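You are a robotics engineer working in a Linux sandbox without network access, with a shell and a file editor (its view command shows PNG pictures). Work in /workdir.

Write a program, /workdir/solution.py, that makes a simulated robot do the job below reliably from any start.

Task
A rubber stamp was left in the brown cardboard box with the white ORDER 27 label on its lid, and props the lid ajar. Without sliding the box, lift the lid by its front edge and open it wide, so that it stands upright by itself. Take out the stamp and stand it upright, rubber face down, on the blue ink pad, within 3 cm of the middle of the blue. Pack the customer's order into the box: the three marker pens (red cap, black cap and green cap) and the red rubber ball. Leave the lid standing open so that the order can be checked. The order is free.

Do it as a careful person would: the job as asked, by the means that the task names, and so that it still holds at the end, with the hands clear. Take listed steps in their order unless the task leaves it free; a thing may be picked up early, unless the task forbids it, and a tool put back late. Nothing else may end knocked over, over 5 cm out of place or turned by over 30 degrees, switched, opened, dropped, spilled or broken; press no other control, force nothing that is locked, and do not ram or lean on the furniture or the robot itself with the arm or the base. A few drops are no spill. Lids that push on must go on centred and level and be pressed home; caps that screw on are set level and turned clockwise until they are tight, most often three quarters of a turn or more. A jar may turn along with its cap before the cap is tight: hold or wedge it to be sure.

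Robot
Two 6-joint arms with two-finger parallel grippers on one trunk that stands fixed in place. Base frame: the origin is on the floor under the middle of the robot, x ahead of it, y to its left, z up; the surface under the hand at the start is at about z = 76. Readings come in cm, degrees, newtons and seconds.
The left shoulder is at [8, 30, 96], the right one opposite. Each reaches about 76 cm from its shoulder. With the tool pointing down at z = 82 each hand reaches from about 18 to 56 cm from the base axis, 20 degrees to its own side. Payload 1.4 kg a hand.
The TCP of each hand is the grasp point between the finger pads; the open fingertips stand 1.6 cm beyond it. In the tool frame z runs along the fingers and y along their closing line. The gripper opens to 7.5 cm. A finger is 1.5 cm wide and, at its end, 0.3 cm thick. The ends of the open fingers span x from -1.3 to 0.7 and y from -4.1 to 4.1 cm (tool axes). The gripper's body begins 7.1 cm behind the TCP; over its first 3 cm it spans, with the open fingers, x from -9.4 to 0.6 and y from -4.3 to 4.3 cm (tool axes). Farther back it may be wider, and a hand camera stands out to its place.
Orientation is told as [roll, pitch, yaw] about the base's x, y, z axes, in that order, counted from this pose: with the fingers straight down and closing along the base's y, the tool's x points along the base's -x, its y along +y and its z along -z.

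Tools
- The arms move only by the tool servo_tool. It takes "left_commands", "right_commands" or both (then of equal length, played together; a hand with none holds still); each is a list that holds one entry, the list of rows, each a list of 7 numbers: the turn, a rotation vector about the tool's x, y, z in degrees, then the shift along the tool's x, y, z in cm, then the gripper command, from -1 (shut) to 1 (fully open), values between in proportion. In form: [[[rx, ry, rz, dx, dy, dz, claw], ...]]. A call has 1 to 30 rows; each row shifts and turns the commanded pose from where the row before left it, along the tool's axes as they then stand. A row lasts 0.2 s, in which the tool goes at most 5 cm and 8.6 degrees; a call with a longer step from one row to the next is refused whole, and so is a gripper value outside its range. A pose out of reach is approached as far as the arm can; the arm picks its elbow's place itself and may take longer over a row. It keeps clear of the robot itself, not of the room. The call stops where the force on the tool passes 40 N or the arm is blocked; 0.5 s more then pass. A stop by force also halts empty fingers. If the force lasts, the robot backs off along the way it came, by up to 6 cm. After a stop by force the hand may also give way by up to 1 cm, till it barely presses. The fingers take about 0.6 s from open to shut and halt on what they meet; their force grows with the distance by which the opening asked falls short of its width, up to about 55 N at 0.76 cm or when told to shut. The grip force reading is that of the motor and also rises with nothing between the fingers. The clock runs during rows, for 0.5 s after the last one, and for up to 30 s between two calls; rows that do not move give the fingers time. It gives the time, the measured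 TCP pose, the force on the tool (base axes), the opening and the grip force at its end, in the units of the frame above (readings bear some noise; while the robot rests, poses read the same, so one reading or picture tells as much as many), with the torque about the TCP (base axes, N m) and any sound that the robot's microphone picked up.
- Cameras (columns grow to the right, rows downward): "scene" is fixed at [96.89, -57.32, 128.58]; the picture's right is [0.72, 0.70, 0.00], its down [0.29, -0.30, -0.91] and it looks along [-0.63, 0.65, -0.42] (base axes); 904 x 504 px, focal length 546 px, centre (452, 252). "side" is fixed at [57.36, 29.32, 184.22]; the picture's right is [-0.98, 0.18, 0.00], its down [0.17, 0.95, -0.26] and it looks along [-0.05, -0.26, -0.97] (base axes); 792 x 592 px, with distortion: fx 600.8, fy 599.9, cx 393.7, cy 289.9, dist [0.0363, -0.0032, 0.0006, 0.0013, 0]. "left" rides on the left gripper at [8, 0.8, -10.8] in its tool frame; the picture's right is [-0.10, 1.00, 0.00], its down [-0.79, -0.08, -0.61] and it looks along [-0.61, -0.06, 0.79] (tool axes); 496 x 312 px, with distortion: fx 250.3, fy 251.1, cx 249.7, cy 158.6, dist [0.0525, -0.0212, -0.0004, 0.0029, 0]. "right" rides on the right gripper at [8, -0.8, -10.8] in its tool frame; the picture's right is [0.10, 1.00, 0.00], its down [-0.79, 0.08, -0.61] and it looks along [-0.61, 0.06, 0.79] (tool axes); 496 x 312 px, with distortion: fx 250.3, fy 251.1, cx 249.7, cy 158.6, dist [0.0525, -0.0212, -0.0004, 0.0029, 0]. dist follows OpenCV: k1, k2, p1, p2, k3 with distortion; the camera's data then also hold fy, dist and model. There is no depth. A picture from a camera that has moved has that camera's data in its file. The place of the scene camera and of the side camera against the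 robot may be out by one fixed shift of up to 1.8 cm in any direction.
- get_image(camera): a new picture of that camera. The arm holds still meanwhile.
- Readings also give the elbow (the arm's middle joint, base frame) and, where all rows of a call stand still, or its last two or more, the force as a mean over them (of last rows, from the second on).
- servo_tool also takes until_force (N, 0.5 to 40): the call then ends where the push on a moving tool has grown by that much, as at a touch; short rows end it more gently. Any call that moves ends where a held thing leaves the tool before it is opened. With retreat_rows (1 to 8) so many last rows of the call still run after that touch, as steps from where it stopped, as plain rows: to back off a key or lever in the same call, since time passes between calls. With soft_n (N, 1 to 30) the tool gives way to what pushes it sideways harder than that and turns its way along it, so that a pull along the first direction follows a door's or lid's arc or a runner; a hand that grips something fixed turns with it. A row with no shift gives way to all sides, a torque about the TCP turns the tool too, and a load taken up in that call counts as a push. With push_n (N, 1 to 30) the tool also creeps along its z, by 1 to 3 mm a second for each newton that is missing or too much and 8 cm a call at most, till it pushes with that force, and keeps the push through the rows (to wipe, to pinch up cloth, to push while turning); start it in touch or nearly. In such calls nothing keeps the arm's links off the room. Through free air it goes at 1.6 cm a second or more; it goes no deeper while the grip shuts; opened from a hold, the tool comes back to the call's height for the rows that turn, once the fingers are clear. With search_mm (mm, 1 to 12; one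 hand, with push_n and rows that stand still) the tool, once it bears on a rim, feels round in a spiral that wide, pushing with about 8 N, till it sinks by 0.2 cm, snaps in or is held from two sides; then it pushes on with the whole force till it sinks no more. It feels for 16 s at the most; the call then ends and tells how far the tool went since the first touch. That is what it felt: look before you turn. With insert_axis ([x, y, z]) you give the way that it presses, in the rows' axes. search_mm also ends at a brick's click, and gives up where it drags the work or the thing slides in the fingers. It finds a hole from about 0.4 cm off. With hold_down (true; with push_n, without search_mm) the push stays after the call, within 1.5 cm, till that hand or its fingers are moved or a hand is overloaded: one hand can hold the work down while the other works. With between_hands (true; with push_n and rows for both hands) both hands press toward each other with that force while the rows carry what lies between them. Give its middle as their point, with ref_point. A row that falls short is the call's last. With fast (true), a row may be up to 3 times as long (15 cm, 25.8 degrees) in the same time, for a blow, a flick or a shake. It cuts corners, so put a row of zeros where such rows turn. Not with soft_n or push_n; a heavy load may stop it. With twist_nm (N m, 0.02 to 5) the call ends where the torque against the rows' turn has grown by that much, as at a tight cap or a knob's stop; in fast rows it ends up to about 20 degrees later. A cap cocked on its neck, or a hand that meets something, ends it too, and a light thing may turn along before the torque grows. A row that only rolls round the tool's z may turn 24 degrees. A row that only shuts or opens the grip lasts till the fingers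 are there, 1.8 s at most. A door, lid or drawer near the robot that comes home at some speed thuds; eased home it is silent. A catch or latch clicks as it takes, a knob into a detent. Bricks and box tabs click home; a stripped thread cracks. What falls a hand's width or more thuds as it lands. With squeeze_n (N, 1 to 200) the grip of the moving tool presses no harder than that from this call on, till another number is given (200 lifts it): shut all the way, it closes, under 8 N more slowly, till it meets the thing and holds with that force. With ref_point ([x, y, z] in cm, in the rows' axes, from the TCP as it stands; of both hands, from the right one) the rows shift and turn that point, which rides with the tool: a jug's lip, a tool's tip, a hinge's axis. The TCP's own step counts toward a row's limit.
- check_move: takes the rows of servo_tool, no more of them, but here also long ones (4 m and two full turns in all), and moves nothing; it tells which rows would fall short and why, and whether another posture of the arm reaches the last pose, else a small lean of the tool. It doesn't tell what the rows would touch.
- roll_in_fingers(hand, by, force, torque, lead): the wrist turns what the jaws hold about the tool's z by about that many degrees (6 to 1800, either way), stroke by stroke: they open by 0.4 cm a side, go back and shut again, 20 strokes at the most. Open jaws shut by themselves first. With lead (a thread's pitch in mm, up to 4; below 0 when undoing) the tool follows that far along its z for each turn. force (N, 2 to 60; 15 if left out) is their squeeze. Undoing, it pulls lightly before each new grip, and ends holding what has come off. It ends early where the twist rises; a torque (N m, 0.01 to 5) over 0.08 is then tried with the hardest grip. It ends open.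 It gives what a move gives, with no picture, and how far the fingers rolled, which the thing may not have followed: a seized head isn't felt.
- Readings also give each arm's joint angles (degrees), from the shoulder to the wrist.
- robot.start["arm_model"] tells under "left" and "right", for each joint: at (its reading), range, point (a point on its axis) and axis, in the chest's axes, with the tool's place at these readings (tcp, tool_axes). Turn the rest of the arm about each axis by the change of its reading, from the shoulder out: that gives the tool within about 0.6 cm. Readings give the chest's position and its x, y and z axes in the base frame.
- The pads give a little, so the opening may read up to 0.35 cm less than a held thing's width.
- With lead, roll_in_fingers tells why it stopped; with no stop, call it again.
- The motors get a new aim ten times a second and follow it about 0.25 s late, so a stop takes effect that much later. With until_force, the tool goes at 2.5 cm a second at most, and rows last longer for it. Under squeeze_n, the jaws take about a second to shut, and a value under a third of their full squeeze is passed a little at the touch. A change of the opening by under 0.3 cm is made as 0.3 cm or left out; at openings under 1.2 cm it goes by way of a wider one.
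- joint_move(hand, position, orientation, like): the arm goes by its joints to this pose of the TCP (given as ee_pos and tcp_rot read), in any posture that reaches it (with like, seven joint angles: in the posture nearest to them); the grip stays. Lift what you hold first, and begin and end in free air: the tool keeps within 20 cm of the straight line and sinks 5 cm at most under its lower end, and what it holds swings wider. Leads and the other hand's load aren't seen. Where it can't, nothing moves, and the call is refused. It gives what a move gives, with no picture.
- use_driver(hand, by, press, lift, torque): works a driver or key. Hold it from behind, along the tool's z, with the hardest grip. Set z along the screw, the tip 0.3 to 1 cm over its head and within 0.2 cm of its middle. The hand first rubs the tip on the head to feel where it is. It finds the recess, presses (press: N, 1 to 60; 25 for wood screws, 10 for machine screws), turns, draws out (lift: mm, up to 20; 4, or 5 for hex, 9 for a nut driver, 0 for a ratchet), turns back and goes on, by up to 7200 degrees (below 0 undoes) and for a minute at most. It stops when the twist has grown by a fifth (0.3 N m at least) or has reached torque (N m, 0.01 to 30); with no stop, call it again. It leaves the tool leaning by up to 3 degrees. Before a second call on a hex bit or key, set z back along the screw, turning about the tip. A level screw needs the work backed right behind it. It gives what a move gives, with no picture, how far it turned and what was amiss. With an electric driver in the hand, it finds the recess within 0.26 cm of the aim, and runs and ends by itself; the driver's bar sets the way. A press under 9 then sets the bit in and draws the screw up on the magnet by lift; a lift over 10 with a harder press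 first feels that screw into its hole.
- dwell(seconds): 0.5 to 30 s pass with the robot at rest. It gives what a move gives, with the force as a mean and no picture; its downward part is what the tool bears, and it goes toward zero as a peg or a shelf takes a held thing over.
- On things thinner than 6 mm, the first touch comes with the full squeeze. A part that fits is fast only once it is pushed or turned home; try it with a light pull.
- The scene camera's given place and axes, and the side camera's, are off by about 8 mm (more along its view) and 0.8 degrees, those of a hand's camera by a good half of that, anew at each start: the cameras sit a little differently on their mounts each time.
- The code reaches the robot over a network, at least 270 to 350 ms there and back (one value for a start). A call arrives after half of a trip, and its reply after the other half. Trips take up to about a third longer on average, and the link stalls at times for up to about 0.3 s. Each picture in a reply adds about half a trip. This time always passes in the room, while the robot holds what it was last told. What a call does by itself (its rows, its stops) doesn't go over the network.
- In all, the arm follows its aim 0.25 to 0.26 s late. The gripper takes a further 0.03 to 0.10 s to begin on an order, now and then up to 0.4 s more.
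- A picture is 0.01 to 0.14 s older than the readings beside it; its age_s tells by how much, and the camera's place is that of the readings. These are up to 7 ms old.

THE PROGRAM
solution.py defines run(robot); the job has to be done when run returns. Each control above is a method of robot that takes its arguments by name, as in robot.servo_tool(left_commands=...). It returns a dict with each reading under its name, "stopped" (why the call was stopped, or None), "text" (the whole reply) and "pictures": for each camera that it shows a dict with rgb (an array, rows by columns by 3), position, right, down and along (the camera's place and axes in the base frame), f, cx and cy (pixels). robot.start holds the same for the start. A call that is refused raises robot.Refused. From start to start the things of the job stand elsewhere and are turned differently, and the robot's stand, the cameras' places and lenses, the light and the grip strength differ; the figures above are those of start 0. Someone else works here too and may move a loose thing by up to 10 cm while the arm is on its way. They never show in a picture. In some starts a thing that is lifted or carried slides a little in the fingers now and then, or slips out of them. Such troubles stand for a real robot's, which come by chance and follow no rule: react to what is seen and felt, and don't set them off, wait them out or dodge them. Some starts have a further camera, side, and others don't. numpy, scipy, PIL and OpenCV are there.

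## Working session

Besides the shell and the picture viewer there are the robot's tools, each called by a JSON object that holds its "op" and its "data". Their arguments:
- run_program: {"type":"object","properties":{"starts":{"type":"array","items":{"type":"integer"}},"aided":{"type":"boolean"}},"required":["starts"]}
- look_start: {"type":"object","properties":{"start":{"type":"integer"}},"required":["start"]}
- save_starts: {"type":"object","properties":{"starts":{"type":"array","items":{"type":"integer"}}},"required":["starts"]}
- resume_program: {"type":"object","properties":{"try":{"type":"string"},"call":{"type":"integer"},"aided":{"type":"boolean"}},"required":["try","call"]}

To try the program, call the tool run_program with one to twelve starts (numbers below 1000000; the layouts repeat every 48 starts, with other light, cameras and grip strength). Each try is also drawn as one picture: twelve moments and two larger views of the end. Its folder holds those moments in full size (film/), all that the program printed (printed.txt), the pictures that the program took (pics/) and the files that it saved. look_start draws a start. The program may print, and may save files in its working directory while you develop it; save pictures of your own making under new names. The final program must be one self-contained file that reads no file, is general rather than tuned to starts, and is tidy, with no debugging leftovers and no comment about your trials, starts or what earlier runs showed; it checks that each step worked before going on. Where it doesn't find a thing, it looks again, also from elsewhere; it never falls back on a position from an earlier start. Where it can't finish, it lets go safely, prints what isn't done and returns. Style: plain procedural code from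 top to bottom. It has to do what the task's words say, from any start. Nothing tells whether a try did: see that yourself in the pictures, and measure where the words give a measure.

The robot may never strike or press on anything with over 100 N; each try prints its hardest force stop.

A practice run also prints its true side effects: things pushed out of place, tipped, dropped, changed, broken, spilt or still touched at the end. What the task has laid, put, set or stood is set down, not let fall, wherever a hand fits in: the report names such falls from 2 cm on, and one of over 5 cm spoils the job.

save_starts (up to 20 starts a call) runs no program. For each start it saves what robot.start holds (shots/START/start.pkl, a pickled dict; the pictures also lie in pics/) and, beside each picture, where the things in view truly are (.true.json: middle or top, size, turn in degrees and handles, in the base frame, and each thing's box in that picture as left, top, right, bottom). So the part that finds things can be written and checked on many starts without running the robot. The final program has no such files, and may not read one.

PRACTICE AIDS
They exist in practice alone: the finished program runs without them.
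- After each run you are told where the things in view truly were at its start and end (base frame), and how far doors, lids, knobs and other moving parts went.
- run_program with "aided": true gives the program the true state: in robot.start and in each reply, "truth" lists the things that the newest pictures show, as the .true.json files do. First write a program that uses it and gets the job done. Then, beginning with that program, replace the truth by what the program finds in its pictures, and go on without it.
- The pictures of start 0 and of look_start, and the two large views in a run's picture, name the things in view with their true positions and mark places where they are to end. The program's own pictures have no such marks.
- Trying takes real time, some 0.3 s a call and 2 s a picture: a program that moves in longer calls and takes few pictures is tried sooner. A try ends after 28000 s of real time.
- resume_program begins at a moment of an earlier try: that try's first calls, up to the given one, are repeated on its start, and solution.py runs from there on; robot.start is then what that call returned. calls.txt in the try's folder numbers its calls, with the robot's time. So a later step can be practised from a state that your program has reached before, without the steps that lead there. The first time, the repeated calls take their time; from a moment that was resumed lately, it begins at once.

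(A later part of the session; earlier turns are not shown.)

```bash
cd /workdir && ls runs | tail -15 && wc -l src/*.py && cat runs/020_start124/out.txt | head -150
```

```text
019_start118
019_start51
019_start74
019_start87
019_start93
020_start113
020_start120
020_start121
020_start124
020_start125
020_start127
020_start128
020_start129
020_start130
020_start131
  165 src/a_geom.py
  252 src/b_move.py
   92 src/c_cam.py
  137 src/d_box.py
  200 src/e_calib.py
  259 src/f_things.py
  221 src/g_lid.py
  164 src/h_plan.py
  186 src/i_look.py
  212 src/j_carry.py
  121 src/z_run.py
 2009 total
[6 18s] view left 156 0.92 [1.6 1.  0.4]
[8 24s] view left 161 0.98 [1.6 1.  1.4 1.1]
[10 28s] view left 132 0.82 [1.5 1.1 1.5 0.6 1. ]
[12 32s] view left 127 0.98 [1.5 1.1 1.7 0.7 0.9 1. ]
[14 39s] view left 127 0.81 [1.5 1.1 1.5 0.7 0.9 1.1 0.4]
[16 42s] view left 136 0.82 [1.5 1.1 1.8 0.9 1.1 1.  0.8 1.3]
[16 42s] left [ 0.58  0.2   0.09  1.8   0.11 -2.09] [ 0.09  0.56 -0.02] [-0.29  0.2   0.44 -0.22 -0.48 -0.03] [ 50.98 -56.66  76.1 ] -44.39
[19 52s] view right 108 0.89 [1.7 0.8 1.8 0.8 1.  1.  0.8 1.3 0.8]
[21 56s] view right 127 0.97 [1.8 0.8 1.8 0.8 1.  1.  0.8 1.3 0.7 0.6]
[23 60s] view right 103 0.91 [1.7 0.8 1.9 0.8 1.  1.  0.8 1.4 1.4 1.2 1.6]
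[25 65s] view right 153 0.98 [1.7 0.7 1.8 0.8 1.  1.  0.8 1.3 1.8 1.  1.8 2.3]
[27 69s] view right 154 0.98 [1.7 0.7 1.8 0.8 1.  1.  0.8 1.3 1.8 1.1 1.8 2.3 0.6]
[29 74s] view right 151 0.99 [1.7 0.7 1.8 0.8 1.  1.  0.8 1.3 1.8 1.  1.8 2.4 0.8 1.2]
[29 74s] right [ 0.31  0.59  0.69  3.7  -1.02  0.65] [ 0.12  0.01 -0.04] [-0.16  0.37  0.13  0.21 -0.18  0.33] [ 49.19 -57.08  76.11] -44.55
[31 79s] still scene 0.68
[32 79s] still side False
[34 85s] find pad side (([62.3 -7.2 77.4]) 17 ([1.7 1.  1.  1. ]))
[34 85s] find ball side (([ 53.3 -45.6 78.2]) 6 ([1.16 0.25 0.88 0.96]))
[34 85s] find ball side (([ 43.1 -11.8 78.2]) 8 ([1.7 1.  1.  1. ]))
[34 85s] find red pen side (([ 43.8 -20.8 76.9]) -46 ([1.7 1.  1.  1. ]))
[34 85s] find black pen side (([ 48.3 -35.8 76.9]) -56 ([1.26 0.96 0.59 0.97]))
[34 85s] find black pen side (([ 52.5 -25.9 76.9]) -163 ([1.68 1.   0.98 1.  ]))
[34 85s] find green pen side (([ 14.1 -43.  76.9]) -88 ([0.89 0.57 0.41 0.45]))
[35 85s] find green pen scene (([ 10.4 -49.4 76.9]) 36 ([1.05 1.   0.36 0.96]))
[37 103s] find green pen right (([ 17.1 -53.6 76.9]) -45 ([1.7 1.  1.  1. ]))
[37 103s] hook right (7.5 0 76 90) (7.5 0 82 90) 98.0
[40 112s] close ((82) (0.87) ([-0.1  -0.31 -0.13 -0.02 0.09 0.85]))
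[44 118s] close ((83) (0.85) ([-0.24 -0.27 -0.19 0.16 0.08 0.92]))
[48 126s] risen 21.0
[58 154s] lid 97.0
[60 161s] find pad right (([62.1 -6.8 77.4]) 17 ([1.74 1.   1.   1.  ]))
[60 161s] find ball right (([ 42.3 -11.  78.2]) 4 ([1.71 1.   0.97 1.  ]))
[62 168s] find stamp side (([63.9 19.  77.5]) 81 ([1.38 1.   0.68 1.  ]))
[63 168s] find stamp scene (([ 37.5 -51.6 82.4]) -126 ([1.31 0.84 0.72 0.87]))
[63 168s] find stamp scene (([ 13.3 -35.3 77.5]) -32 ([1.59 1.   0.89 1.  ]))
[65 203s] find green pen right (([ 17.  -53.5 76.9]) -47 ([1.78 0.89 1.   1.  ]))
[65 203s] find stamp right (([ 13.4 -35.9 77.5]) -34 ([0.41 1.   0.37 0.  ]))
[65 203s] find stamp right (([ 26.1 -48.  77.7]) -69 ([0.83 0.52 0.74 0.39]))
[66 207s] TROUBLE see_to a move was stopped: fell short
[72 219s] find pad right (([62.1 -6.7 77.4]) 17 ([1.74 1.   1.   1.  ]))
[72 219s] find ball right (([ 42.5 -11.1 78.2]) 3 ([1.74 1.   1.   1.  ]))
[75 228s] find green pen right (([ 17.  -53.4 76.9]) -45 ([1.74 1.   1.   1.  ]))
[75 228s] find stamp right (([ 15.3 -35.  77.5]) -11 ([0.43 1.   0.39 0.  ]))
[75 228s] find stamp right (([ 25.9 -47.7 77.7]) 16 ([0.87 0.32 0.94 0.45]))
[76 231s] TROUBLE see_to a move was stopped: fell short
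[82 240s] find ball right (([ 42.5 -11.1 78.2]) 5 ([1.74 1.   1.   1.  ]))
[82 240s] find red pen right (([ 43.2 -20.2 76.9]) -43 ([1.76 0.93 1.   1.  ]))
[83 244s] plan ball right tray 3.59 7.0 tilt 0.38
[85 249s] find ball right (([ 42.4 -11.3 78.2]) 2 ([1.74 1.   1.   1.  ]))
[87 252s] find ball right (([ 42.4 -11.4 78.2]) 3 ([1.74 1.   1.   1.  ]))
[89 257s] at [-0.01 -0.1   0.14]
[90 260s] closed 4.12 18.1 tips 1.17
[92 263s] grip ball 4.12 [0. 0. 0.] [1.43 0.58 1.   1.  ] [1.43 0.58 1.   1.  ]
[92 263s] place ball tray 1.69 [-41.15 -16.67   6.62   2.34] tilt 0.74
[94 270s] grip ball 4.12 [0.  0.2 0. ] [1.41 0.58 0.97 1.  ] [1.33 0.54 0.87 1.  ]
[95 270s] tray side 0 [-0.94  0.01  0.36] [1.19 0.59 0.98 0.68]
[98 279s] down [0.09 0.29 0.18]
[104 290s] find stamp right (([ 14.6 -36.1 77.5]) -24 ([0.87 0.87 0.71 0.  ]))
[104 290s] find stamp right (([ 26.9 -48.4 77.7]) -160 ([0.99 0.55 0.61 0.5 ]))
[104 290s] find ball right (([ 42.1 -40.5 78.4]) -88 ([1.74 1.   1.   1.  ]))
[106 295s] find pad right (([61.6 -6.7 77.4]) 18 ([1.74 1.   1.   1.  ]))
[106 295s] find red pen right (([ 43.5 -20.3 76.9]) -46 ([1.74 1.   1.   1.  ]))
[106 295s] find black pen right (([ 51.8 -25.7 76.9]) -166 ([1.76 0.93 0.99 1.  ]))
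[107 301s] plan red pen right tray 2.11 4.4 tilt 4.34
[109 305s] find red pen right (([ 43.4 -20.5 76.9]) -45 ([1.76 0.93 1.   1.  ]))
[109 305s] find black pen right (([ 51.4 -26.  76.9]) -163 ([1.69 1.   0.95 1.  ]))
[111 309s] find red pen right (([ 43.2 -20.6 76.9]) -44 ([1.74 1.   1.   1.  ]))
[111 309s] find ball right (([ 41.7 -40.6 78.4]) -85 ([1.94 0.42 1.   1.  ]))
[112 313s] at [-0.03  0.12  0.25]
[114 317s] closed 1.6 27.7 tips -0.3
[116 320s] grip red pen 1.6 [ 0.2 -0.2  3. ] [1.35 0.46 0.99 1.  ] [1.3  0.43 1.   0.92]
[116 320s] place red pen tray 2.2 [  1.43 -11.52   2.28   0.99] tilt 4.64
[118 326s] grip red pen 1.6 [0.2 0.2 0. ] [1.31 0.5  1.   0.8 ] [1.26 0.43 1.   0.8 ]
[119 326s] tray side 0 [-1.07 -0.02  0.36] [1.38 0.73 0.98 0.82]
[121 333s] down [0.1  0.11 1.02]
[127 344s] find ball right (([ 42.4 -40.4 78.4]) -88 ([1.74 1.   1.   1.  ]))
[127 344s] find red pen right (([ 43.  -47.1 77.1]) -44 ([1.74 1.   1.   1.  ]))
[129 348s] find black pen right (([ 52.2 -25.8 76.9]) -164 ([1.73 1.   0.99 1.  ]))
[129 348s] find ball right (([ 42.2 -40.4 78.4]) -89 ([1.8  0.83 1.   1.  ]))
[129 348s] find red pen right (([ 42.9 -46.6 77.1]) -44 ([1.79 0.86 1.   1.  ]))
[130 353s] plan black pen right tray 2.32 4.4 tilt 9.31
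[132 357s] find black pen right (([ 52.1 -26.1 76.9]) -160 ([1.69 0.86 0.98 0.78]))
[134 360s] find black pen right (([ 51.9 -26.3 76.9]) -159 ([1.72 0.93 0.95 1.  ]))
[135 364s] at [0.28 0.1  0.31]
[137 368s] closed 1.58 28.5 tips -0.22
[139 370s] grip black pen 1.58 [0.  0.2 0. ] [1.38 0.54 0.97 1.  ] [1.35 0.5  0.95 1.  ]
[139 370s] place black pen tray 2.08 [-177.99  -13.15   -4.7     0.99] tilt 9.7
[141 378s] grip black pen 1.58 [ 0.   0.4 -3. ] [1.39 0.57 0.99 0.92] [1.33 0.5  0.96 0.92]
[142 378s] tray side 0 [-0.48 -0.09  0.51] [1.41 0.72 0.98 0.86]
[144 385s] down [-0.16 -0.14  1.06]
[150 395s] find ball right (([ 42.3 -40.6 78.4]) -86 ([1.81 0.79 1.   1.  ]))
[150 395s] find red pen right (([ 43.9 -46.3 77.1]) -44 ([1.74 1.   1.   1.  ]))
[150 395s] find black pen right (([ 36.6 -51.3 77.1]) 136 ([1.73 1.   0.99 1.  ]))
[152 400s] find green pen right (([ 17.  -53.5 76.9]) -46 ([1.74 1.   1.   1.  ]))
[153 406s] plan green pen right tray 4.2 4.4 tilt 6.56
[155 411s] find green pen right (([ 16.9 -53.2 76.9]) -45 ([1.76 0.93 1.   1.  ]))
[157 414s] find green pen right (([ 18.6 -52.5 76.9]) 23 ([0.79 0.71 0.19 0.7 ]))
[157 414s] find green pen right (([ 20.3 -48.  76.9]) -40 ([1.57 0.86 1.   0.89]))
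[161 422s] find green pen right (([ 20.5 -48.1 76.9]) -42 ([1.74 1.   1.   1.  ]))
[161 422s] find ball right (([ 42.2 -40.5 78.4]) -79 ([1.73 1.   0.99 1.  ]))
[161 422s] find red pen right (([ 44.  -46.2 77.1]) -45 ([1.42 0.89 0.88 0.29]))
[161 422s] find red pen right (([ 44.  -46.2 77.1]) -45 ([1.42 0.89 0.88 0.29]))
[161 422s] plan green pen right tray 7.53 4.4 tilt 9.17
[163 427s] find green pen right (([ 20.3 -48.1 76.9]) -42 ([1.74 1.   1.   1.  ]))
[165 431s] find green pen right (([ 20.3 -48.  76.9]) -41 ([1.74 1.   1.   1.  ]))
[166 434s] at [0.04 0.29 0.  ]
[168 438s] closed 1.58 26.9 tips 0.08
[170 441s] grip green pen 1.58 [0. 0. 0.] [1.31 0.39 1.   1.  ] [1.31 0.39 1.   1.  ]
[170 441s] place green pen tray 3.33 [ -1.89 -12.43  -1.07   0.99] tilt 2.35
[172 446s] grip green pen 1.58 [0.2 0.  0. ] [1.26 0.43 1.   0.8 ] [1.17 0.39 1.   0.6 ]
[173 446s] tray side 0 [-0.18  0.04  0.6 ] [1.4  0.82 0.94 0.82]
[174 451s] TROUBLE see_to a move was stopped: fell short
[176 452s] grip green pen 1.6 [ 0.2 -0.4 -6. ] [1.26 0.43 1.   0.8 ] [1.03 0.39 0.65 0.8 ]
[176 452s] place green pen bench 5.61 [ 75.64 -31.59  29.51   0.79] tilt 0.41
[179 461s] grip green pen 1.6 [ 0.  0. -6.] [1.31 0.39 1.   1.  ] [1.14 0.39 0.75 0.8 ]
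[184 472s] STOPPED stopped in row 6 (right hand): the arm was blocked (hand on something outside); the commanded pose is now the measured one
[184 474s] TROUBLE put_down a move was stopped: stopped in row 6 (right hand): the arm was blocked (hand on something outside); the commanded pose is now the measured one
[185 474s] STOPPED stopped in row 4 (right hand): the force on the tool changed by as much as was asked; the commanded pose now lies on the row's line as far along as the tool got
[193 489s] find green pen side (([ 52.6 -12.4 76.9]) 53 ([1.69 1.   0.99 1.  ]))
[197 497s] find pad right (([62.2 -6.9 77.4]) 17 ([1.74 1.   1.   1.  ]))
[197 497s] find green pen right (([ 51.7 -10.4 76.9]) 34 ([1.52 1.   0.89 0.8 ]))
[198 503s] plan green pen right tray 4.95 4.4 tilt 10.37
[200 508s] find pad right (([62.  -6.9 77.4]) 18 ([1.76 0.86 0.97 1.  ]))
[200 508s] find green pen right (([ 52.6 -10.8 76.9]) 46 ([1.41 0.93 0.77 0.8 ]))
[202 512s] find pad right (([62.1 -7.  77.4]) 16 ([1.67 0.68 0.98 0.76]))
[202 512s] find pad right (([62.1 -7.  77.4]) 16 ([1.67 0.68 0.98 0.76]))
[202 512s] find green pen right (([ 52.2 -10.8 76.9]) 41 ([1.48 1.   0.81 0.8 ]))
[202 512s] plan green pen right tray 5.17 4.4 tilt 10.81
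[204 518s] find pad right (([61.9 -6.9 77.4]) 20 ([1.84 0.71 1.   1.  ]))
[204 518s] find green pen right (([ 52.6 -10.9 76.9]) 43 ([1.4  0.93 0.76 0.8 ]))
[206 522s] find green pen right (([ 53.2 -11.  76.9]) 51 ([1.12 1.   0.58 0.6 ]))
[206 522s] find green pen right (([ 52.4 -10.6 76.9]) -140 ([1.21 0.93 0.68 0.6 ]))
[207 526s] at [ 0.22  0.26 -0.22]
[209 530s] closed 1.86 29.0 tips -0.35
[211 532s] grip green pen 1.86 [-1.4 -0.4 21. ] [0.82 0.21 0.9  0.  ] [ 0.3   0.5  -0.04  0.  ]
[211 532s] place green pen tray 5.03 [ -0.09 -13.23  -1.01   0.99] tilt 11.2
[214 542s] grip green pen 1.86 [-0.6 -1.2 21. ] [0.8  0.29 0.71 0.  ] [0.49 0.46 0.36 0.  ]
[215 542s] tray side 0 [-4.23 -0.37 -1.68] [0.96 0.78 0.49 0.71]
[216 542s] tray scene 0 [ 2.3   0.33 -0.37] [1.09 0.92 0.46 0.92]
[216 542s] tray side 12 [-19.38  -9.09  -0.56] [1.18 0.96 0.58 0.87]
[216 542s] tray scene 12 [-27.76 -10.56  -1.  ] [1.31 1.   0.61 1.  ]
[218 558s] down [-0.23  0.01  0.28]
[224 569s] find ball right (([ 44.6 -44.9 78.4]) -8 ([1.19 0.67 0.55 1.  ]))
[224 569s] find ball right (([ 45.6 -31.  78.2]) -2 ([1.5  0.79 0.92 1.  ]))
[224 569s] find red pen right (([ 46.5 -42.8 77.1]) -118 ([0.92 0.46 0.56 0.56]))
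[224 569s] find red pen right (([ 43.4 -41.1 77.1]) -78 ([1.64 0.93 0.99 1.  ]))
[224 569s] find black pen right (([ 37.4 -50.3 77.1]) 131 ([0.35 1.   0.31 0.  ]))
[224 569s] find black pen right (([ 43.7 -40.7 77.1]) -69 ([1.31 0.89 0.84 0.49]))
[224 569s] find green pen right (([ 37.5 -47.4 77.1]) -44 ([1.7 1.  1.  1. ]))
[226 575s] find ball right (([ 47.7 -28.  78.2]) 0 ([1.1 1.  0.4 1. ]))
```

```bash
cd /workdir && cat src/a_geom.py src/b_move.py
```

```text
"""Open the order box, stand the stamp on the ink pad, pack three pens and a ball."""
import itertools

import cv2
import numpy as np
from scipy.ndimage import map_coordinates
from scipy.spatial.transform import Rotation

TABLE = 76.0
UP = np.array([0.0, 0.0, 1.0])
SIDE = {'right': -1, 'left': 1}
OPEN = 7.5
PICK = np.random.default_rng(0)

# What the program knows so far: the last reply, the two hands, the box and the loose things.
S = {}


class Trouble(Exception):
    """A step did not work; the text says what was seen or felt."""


def attempt(step, *arguments):
    """Do a step; returns whether it worked."""
    try:
        step(*arguments)
    except Trouble as trouble:
        print('Setback:', trouble)
        dbg('TROUBLE', step.__name__, trouble)
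        return False
    return True


# ---------------------------------------------------------------- geometry

def unit(v):
    v = np.asarray(v, float)
    return v / np.maximum(np.linalg.norm(v, axis=-1, keepdims=True), 1e-9)


def rot(v):
    return Rotation.from_rotvec(np.array(v, float), degrees=True).as_matrix()


def rotvec(R):
    return Rotation.from_matrix(R).as_rotvec(degrees=True)


def pose(R, p):
    R, p = np.asarray(R, float), np.asarray(p, float)
    T = np.zeros(np.broadcast_shapes(R.shape[:-2], p.shape[:-1]) + (4, 4))
    T[..., :3, :3], T[..., :3, 3], T[..., 3, 3] = R, p, 1
    return T


def twist(x):
    """Pose from a rotation vector (degrees) and a shift."""
    return pose(rot(x[:3]), x[3:6])


def untwist(T):
    return np.r_[rotvec(T[:3, :3]), T[:3, 3]]


def level(x, y, yaw, z=TABLE):
    return pose(rot([0, 0, yaw]), [x, y, z])


def yaw_of(T):
    return np.degrees(np.arctan2(T[1, 0], T[0, 0]))


def inv(T):
    return np.linalg.inv(T)


def apply(T, P):
    return np.asarray(P, float) @ np.swapaxes(T[..., :3, :3], -1, -2) + (T[..., None, :3, 3] if T.ndim > 2 else T[:3, 3])


def shifted(T, d):
    return pose(T[..., :3, :3], T[..., :3, 3] + d)


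def tool_axes(heading, tilt, roll):
    """Tool leaning by tilt from straight down towards heading, then rolled about its own axis."""
    angles = np.stack(np.broadcast_arrays(heading, -np.asarray(tilt), roll), -1)
    return Rotation.from_euler('ZYZ', angles, degrees=True).as_matrix() @ np.diag([-1.0, 1.0, -1.0])


def line(A, B, step=1.0, turn=3.0):
    """Poses along the straight way from A (left out) to B."""
    v, d = rotvec(A[:3, :3].T @ B[:3, :3]), B[:3, 3] - A[:3, 3]
    n = max(1, int(np.ceil(max(np.linalg.norm(d) / step, np.linalg.norm(v) / turn))))
    t = np.arange(1, n + 1)[:, None] / n
    return pose(A[:3, :3] @ rot(t * v), A[:3, 3] + t * d)


def solve(residual, x, spread, soft, rounds=4):
    """Robust least squares with a zero-mean prior; returns x, the residuals and what the data tell about x."""
    x, prior = np.array(x, float), np.diag(1 / np.asarray(spread, float) ** 2)
    for _ in range(rounds):
        r = residual(x)
        J = np.stack([(residual(x + e) - r) / 1e-3 for e in np.eye(len(x)) * 1e-3], -1)
        step = np.zeros(len(x))
        for _ in range(4):
            Jw = J / (1 + ((r + J @ step) / soft) ** 2)[:, None]
            step = -np.linalg.solve(Jw.T @ J + prior, Jw.T @ r + prior @ x)
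        x += step
    return x, residual(x), Jw.T @ J


# ---------------------------------------------------------------- arm kinematics

UPPER_ARM, FOREARM, ELBOW_BEND, WRIST_LINK = 26.4, 25.23, np.radians(13.76), 7.4
WRIST_TO_TCP = np.array([4.40, 0.0, 16.63])
# The elbow is kept well bent, since a nearly straight arm sags and swings.
JOINT_LOW = np.array([-100.0, -60.0, 35.0, -88.0, -88.0, -118.0])
JOINT_HIGH = np.array([100.0, 110.0, 170.0, 88.0, 88.0, 118.0])
FRICTION_LAG = np.array([0.22, 0.7, 0.45, 0.38, 0.3, 0.26])


def arm_root(hand):
    return np.array([6.0, 30.0 * SIDE[hand], 96.0]) + S[hand]['base']


def joints(hand, T):
    """Six joint angles for tool poses; beyond the reach the elbow angle falls below its range."""
    R = T[..., :3, :3]
    W = T[..., :3, 3] - R @ WRIST_TO_TCP - arm_root(hand)
    swing = np.arctan2(W[..., 1], W[..., 0])
    c, s = np.cos(swing)[..., None], np.sin(swing)[..., None]
    ahead, across = c * R[..., 0, :] + s * R[..., 1, :], c * R[..., 1, :] - s * R[..., 0, :]
    pitch = (np.arctan2(ahead[..., 2], R[..., 2, 2]) + np.pi / 2) % (2 * np.pi) - np.pi / 2
    r = np.hypot(W[..., 0], W[..., 1]) - 2 - WRIST_LINK * np.sin(pitch)
    z = W[..., 2] - WRIST_LINK * np.cos(pitch)
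    fold = np.arccos(np.clip((r * r + z * z - UPPER_ARM ** 2 - FOREARM ** 2) / (2 * UPPER_ARM * FOREARM), -1, 1))
    lift = np.arctan2(r, z) - np.arctan2(FOREARM * np.sin(fold), UPPER_ARM + FOREARM * np.cos(fold))
    return np.degrees(np.stack([swing, lift, fold + ELBOW_BEND, pitch - lift - fold - ELBOW_BEND,
                                -np.arcsin(np.clip(across[..., 2], -1, 1)),
                                np.arctan2(across[..., 0], across[..., 1])], -1))


def arm_points(hand, q):
    """Elbow, wrist joint and wrist centre."""
    a = np.radians(q)
    bends = np.stack([a[..., 1], a[..., 1] + a[..., 2] - ELBOW_BEND, a[..., 1] + a[..., 2] + a[..., 3]], -1)
    links = np.array([UPPER_ARM, FOREARM, WRIST_LINK])
    r, z = 2 + np.cumsum(links * np.sin(bends), -1), np.cumsum(links * np.cos(bends), -1)
    return arm_root(hand) + np.stack([r * np.cos(a[..., :1]), r * np.sin(a[..., :1]), z], -1)


def tool_at(hand, q):
    q = np.asarray(q, float)
    R = (Rotation.from_euler('ZYX', np.stack([q[..., 0], q[..., 1:4].sum(-1), q[..., 4]], -1), degrees=True).as_matrix()
         @ rot(q[..., 5:6] * UP))
    return pose(R, arm_points(hand, q)[..., 2, :] + R @ WRIST_TO_TCP)


def slack(hand, T):
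    """Degrees left to the nearest joint limit."""
    q = joints(hand, T) - S[hand]['offset']
    return np.minimum(q - JOINT_LOW, JOINT_HIGH - q).min(-1)


# ---------------------------------------------------------------- moving the arms
# Plans use true poses. The readings differ from them by joint offsets and a shift of the arm's base,
# which are measured with the hand cameras.

def call(tool, **arguments):
    try:
        return getattr(S['robot'], tool)(**arguments)
    except S['robot'].Refused as refusal:
        raise Trouble('the robot refused a call: %s' % refusal)


def wait(seconds):
    S['reply'] = call('dwell', seconds=seconds)


def read_tool(reply, hand):
    R = Rotation.from_euler('xyz', reply[hand + '_tcp_rot'], degrees=True).as_matrix() @ np.diag([-1.0, 1.0, -1.0])
    return pose(R, reply[hand + '_ee_pos'] + S[hand]['base'])


def read_joints(hand):
    return joints(hand, read_tool(S['reply'], hand))


def where(hand):
    return tool_at(hand, read_joints(hand) + S[hand]['offset'])


def width(hand):
    return S['reply'][hand + '_width']


def rebase(hand, lean=None):
    """Take up the commanded pose afresh from the readings."""
    arm = S[hand]
    if lean is not None:
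        arm['lean'] = np.full(6, lean)
    arm['goal'] = read_joints(hand)
    arm['aim'] = arm['goal'] + FRICTION_LAG * arm['lean']


def follow(hand, path, opening=None, **options):
    """Take the tool through true poses, one to a row, leading each joint by its friction; returns why it stopped."""
    arm = S[hand]
    if opening is not None:
        arm['opening'] = opening
    claw = float(np.clip(2 * arm['opening'] / OPEN - 1, -1, 1))
    steps, lean, last, aim = [], arm['lean'], arm['goal'], tool_at(hand, arm['aim'])
    for q in joints(hand, np.asarray(path)) - arm['offset']:
        lean, last = np.clip(lean + (q - last) / 0.2, -1, 1), q
        for T in line(aim, tool_at(hand, q + FRICTION_LAG * lean), 4.5, 8.0):
            steps.append(([float(v) for v in untwist(inv(aim) @ T)] + [claw], joints(hand, T), lean, q))
            aim = T
    for first in range(0, len(steps), 30):
        chunk = steps[first:first + 30]
        S['reply'] = call('servo_tool', **{hand + '_commands': [[s[0] for s in chunk]]}, **options)
        _, arm['aim'], arm['lean'], arm['goal'] = chunk[-1]
        miss = untwist(inv(tool_at(hand, arm['goal'])) @ read_tool(S['reply'], hand))
        short = 'out of reach' in S['reply']['text']
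        if S['reply']['stopped'] or max(np.linalg.norm(miss[3:]), np.linalg.norm(miss[:3]) / 2) > (2.5 if short else 5):
            rebase(hand, 0.0)
            return S['reply']['stopped'] or 'fell short'
    if short:
        rebase(hand)
    return None


def eased(A, B, step, turn):
    """The straight way from A to B with a gentle start and end."""
    n = len(line(A, B, step / 1.5, turn / 1.5))
    t = (np.arange(1, n + 1) / n)[:, None]
    t = t * t * (3 - 2 * t)
    return pose(A[:3, :3] @ rot(t * rotvec(A[:3, :3].T @ B[:3, :3])), A[:3, 3] + t * (B[:3, 3] - A[:3, 3]))


def aimed(hand):
    return tool_at(hand, S[hand]['goal'] + S[hand]['offset'])


def glide(hand, goal, step=1.2, **options):
    """Move the tool in a straight line, as nearly as the joints allow."""
    path, offset = eased(aimed(hand), goal, step, 4.0), S[hand]['offset']
    within = tool_at(hand, np.clip(joints(hand, path) - offset, JOINT_LOW - [0, 0, 6, 0, 0, 0], JOINT_HIGH) + offset)
    if np.linalg.norm((within - path)[:, :3, 3], axis=1).max() > 1.2:
        raise Trouble('a pose is out of reach of the %s arm' % hand)
    return follow(hand, within, **options)


def settle(hand, goal, within, tries):
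    """Correct what friction has left until the tool is at the goal; within may differ between the base's axes."""
    for _ in range(tries):
        T = where(hand)
        if np.linalg.norm((T - goal)[:3, 3] / within) < 1 and np.linalg.norm(untwist(inv(goal) @ T)[:3]) < 2:
            break
        rebase(hand)
        glide(hand, goal, 0.8)


def set_fingers(hand, opening, **options):
    S[hand]['opening'] = opening
    row = [0.0] * 6 + [float(np.clip(2 * opening / OPEN - 1, -1, 1))]
    S['reply'] = call('servo_tool', **{hand + '_commands': [[row] * 2]}, **options)


# ---------------------------------------------------------------- keeping clear

def gripper_balls(hand, opening):
    """The gripper and its camera as balls (x, y, z, radius) in the tool frame, the two fingertips first."""
    w = opening / 2
    balls = [(0.2, k * (w + 0.1), 1.3, 0.35) for k in (-1, 1)]
    for k in (-1, 1):
        for z, far, thick in ((0.3, -1.2, 0.5), (-0.9, -2.0, 0.8), (-2.2, -3.0, 1.2), (-3.6, -4.0, 1.7), (-5.2, -5.5, 2.3)):
            r = max(thick / 2, 0.35)
            balls += [(x, k * (w + thick / 2), z, r) for x in np.linspace(0.7 - r, far + r, int(1.2 - far / 1.3) + 1)]
        balls += [(x, k * (w + 1.3), -6.9, 1.2) for x in (-0.4, -2.4, -4.4, -6.4, -8.4)]
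    balls += [(x, y, -8.2, 1.9) for x in (-1.0, -4.4, -7.8) for y in (-3.2, 0, 3.2)]
    balls += [(-4.4, 0, -12.0, 3.8), (8.4, 0.8 * SIDE[hand], -11.3, 2.1), (5, 0, -13, 1.4), (2, 0, -14, 1.4)]
    return np.array(balls)


def body_balls(hand, T, opening):
    """Centres and radii of balls that cover the gripper, the wrist and the forearm at tool poses T."""
    balls = gripper_balls(hand, opening)
    elbow, joint, centre = np.moveaxis(arm_points(hand, joints(hand, T)), -2, 0)
    normal = unit(np.cross(UP, centre - arm_root(hand)))
    motor = centre + 5.5 * unit(np.cross(centre - joint, normal))
    arm = [centre, motor, joint] + [joint + (elbow - joint) * t for t in (0.25, 0.5, 0.75, 1)]
    return np.concatenate([apply(T, balls[:, :3]), np.stack(arm, -2)], -2), np.r_[balls[:, 3], [4.3] * len(arm)]


def block(T, middle, half, rounding=0.0):
    return inv(T @ pose(np.eye(3), middle)), np.array(half, float), rounding


def gap_to(blocks, P, radii):
    """Least distance from balls to blocks."""
    gap = np.full(P.shape[:-2], 99.0)
    for T, half, rounding in blocks:
        d = np.abs(P.reshape(-1, 3) @ T[:3, :3].T + T[:3, 3]) - half
        outside = np.maximum(d, 0)
        d = np.sqrt(np.einsum('ij,ij->i', outside, outside)) + np.minimum(np.maximum(np.maximum(d[:, 0], d[:, 1]), d[:, 2]), 0)
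        gap = np.minimum(gap, (d.reshape(P.shape[:-1]) - radii).min(-1) - rounding)
    return gap


def clearance(hand, T, opening, blocks, load=None, landing=False):
    """Least distance of the arm (and of a load, given as balls in the tool frame) from the blocks and the table.

    In a landing the fingers may come near the table."""
    P, radii = body_balls(hand, T, opening)
    if load is not None:
        P, radii = np.concatenate([P, apply(T, load[:, :3])], -2), np.r_[radii, load[:, 3]]
    leeway = 2.0 * landing * (radii < 0.7)
    return np.minimum(gap_to(blocks, P, radii), (P[..., 2] - radii + leeway).min(-1) - TABLE)


def other(hand):
    return 'left' if hand == 'right' else 'right'


def arm_blocks(hand, parked=False):
    T = home(hand) if parked else where(hand)
    return ([block(np.eye(4), p, [4.3] * 3) for p in body_balls(hand, T, OPEN)[0][-7:]]
            + [block(T, [-4.2, 0, -6.5], [5.2, 6, 8]), block(T, [6, 0, -12], [4.5, 2.5, 2.5])])


def robot_blocks(hand, parked=False):
    """The other arm, where it is or where it will be parked, and the trunk."""
    return ([(T, half, 1.5) for T, half, _ in arm_blocks(other(hand), parked)]
            + [block(np.eye(4), [2, 0, 85], [12, 40, 4.5]), block(np.eye(4), [0, 0, 110], [5, 5, 40])])


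def joint_way(hand, stops, step=3.0):
    """Poses along straight lines in joint space through the stops, with a gentle start and end."""
    q = joints(hand, np.asarray(stops))
    fine = np.vstack([q[:1]] + [np.linspace(a, b, 41)[1:] for a, b in zip(q, q[1:])])
    T = tool_at(hand, fine)
    turn = np.linalg.norm(rotvec(np.swapaxes(T[:-1, :3, :3], 1, 2) @ T[1:, :3, :3]), axis=1)
    length = np.r_[0, np.cumsum(np.hypot(np.linalg.norm(np.diff(T[:, :3, 3], axis=0), axis=1) / step, turn / (2.2 * step)) + 1e-9)]
    n = int(np.ceil(length[-1])) + 2
    pace = np.cumsum(np.minimum(np.minimum(np.arange(1, n + 1), np.arange(n, 0, -1)), 3))
    return tool_at(hand, np.stack([np.interp(pace / pace[-1] * length[-1], length, fine[:, j]) for j in range(6)], -1))


def home(hand):
    """The left hand parks farther out, to let the right one reach across."""
    return pose(tool_axes(30, 10, 0), [27, 42, 98]) if hand == 'left' else pose(tool_axes(0, 10, 0), [30, -32, 97])


def raised(hand, T, up, back):
    """A reachable pose higher up and nearer to the shoulder, tipped forward if the wrist needs it."""
    out = unit((T[:3, 3] - arm_root(hand)) * [1, 1, 0])
    for tip in (0, 10, 20, 30, 45):
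        R = pose(rot(tip * np.cross(out, UP)) @ T[:3, :3], T[:3, 3] + up * UP - back * out)
        if slack(hand, R) > 1:
            return R
    return None


def way_cost(hand, stops, loaded):
    """The length of a way in degrees. A load may slip, so it is best kept low and over the bench."""
    length = np.abs(np.diff(joints(hand, stops), axis=0)).max(1).sum()
    if not loaded:
        return length
    x, _, z = apply(inv(S['box']), stops[:, :3, 3]).T
    return length + 15 * (min(x[0], x[-1], TRAY_FRONT - 6) - x.min()).clip(0) + 3 * z.max()


def route(hand, start, goal, blocks, load=None):
    """The shortest of a few ways that keeps clear of everything, or None."""
    opening = width(hand)
    ends = clearance(hand, np.array([start, goal]), opening, blocks, load)
    lifts = ((5, 0), (10, 0), (8, 8), (16, 4), (12, 16))
    outs, ins = ([[]] + [[T] for T in (raised(hand, end, *l) for l in lifts) if T is not None] for end in (start, goal))
    ways = [[start] + a + via + b + [goal] for a in outs for b in ins for via in ([], [home(hand)])]
    ways.sort(key=lambda way: way_cost(hand, np.array(way), load is not None))
    for margin in (3.5, 2.0):
        for way in ways:
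            path = joint_way(hand, way, 1.5)
            near = [e - 0.4 + 0.3 * np.linalg.norm(path[:, :3, 3] - T[:3, 3], axis=1) for e, T in zip(ends, (start, goal))]
            if (clearance(hand, path, opening, blocks, load) > np.minimum(margin, np.minimum(*near))).all():
                return way
    return None


def travel(hand, goal, step=3.0):
    """Go to a pose through free air."""
    if slack(hand, goal) < -1:
        raise Trouble('a pose is out of reach of the %s arm' % hand)
    way = route(hand, aimed(hand), goal, scene_blocks() + robot_blocks(hand), load_of(hand))
    if way is None:
        raise Trouble('no clear way for the %s arm' % hand)
    must(follow(hand, joint_way(hand, way, step)))
    if np.linalg.norm((where(hand) - goal)[:3, 3]) > 1.5:
        settle(hand, goal, 1.5, 1)


def must(stopped):
    if stopped:
        raise Trouble('a move was stopped: %s' % stopped)


def park(hand):
    if np.abs(aimed(hand) - home(hand)).max() > 0.1:
        travel(hand, home(hand))


def park_both():
    for hand in sorted(SIDE, key=lambda hand: -where(hand)[2, 3]):
        park(hand)
```

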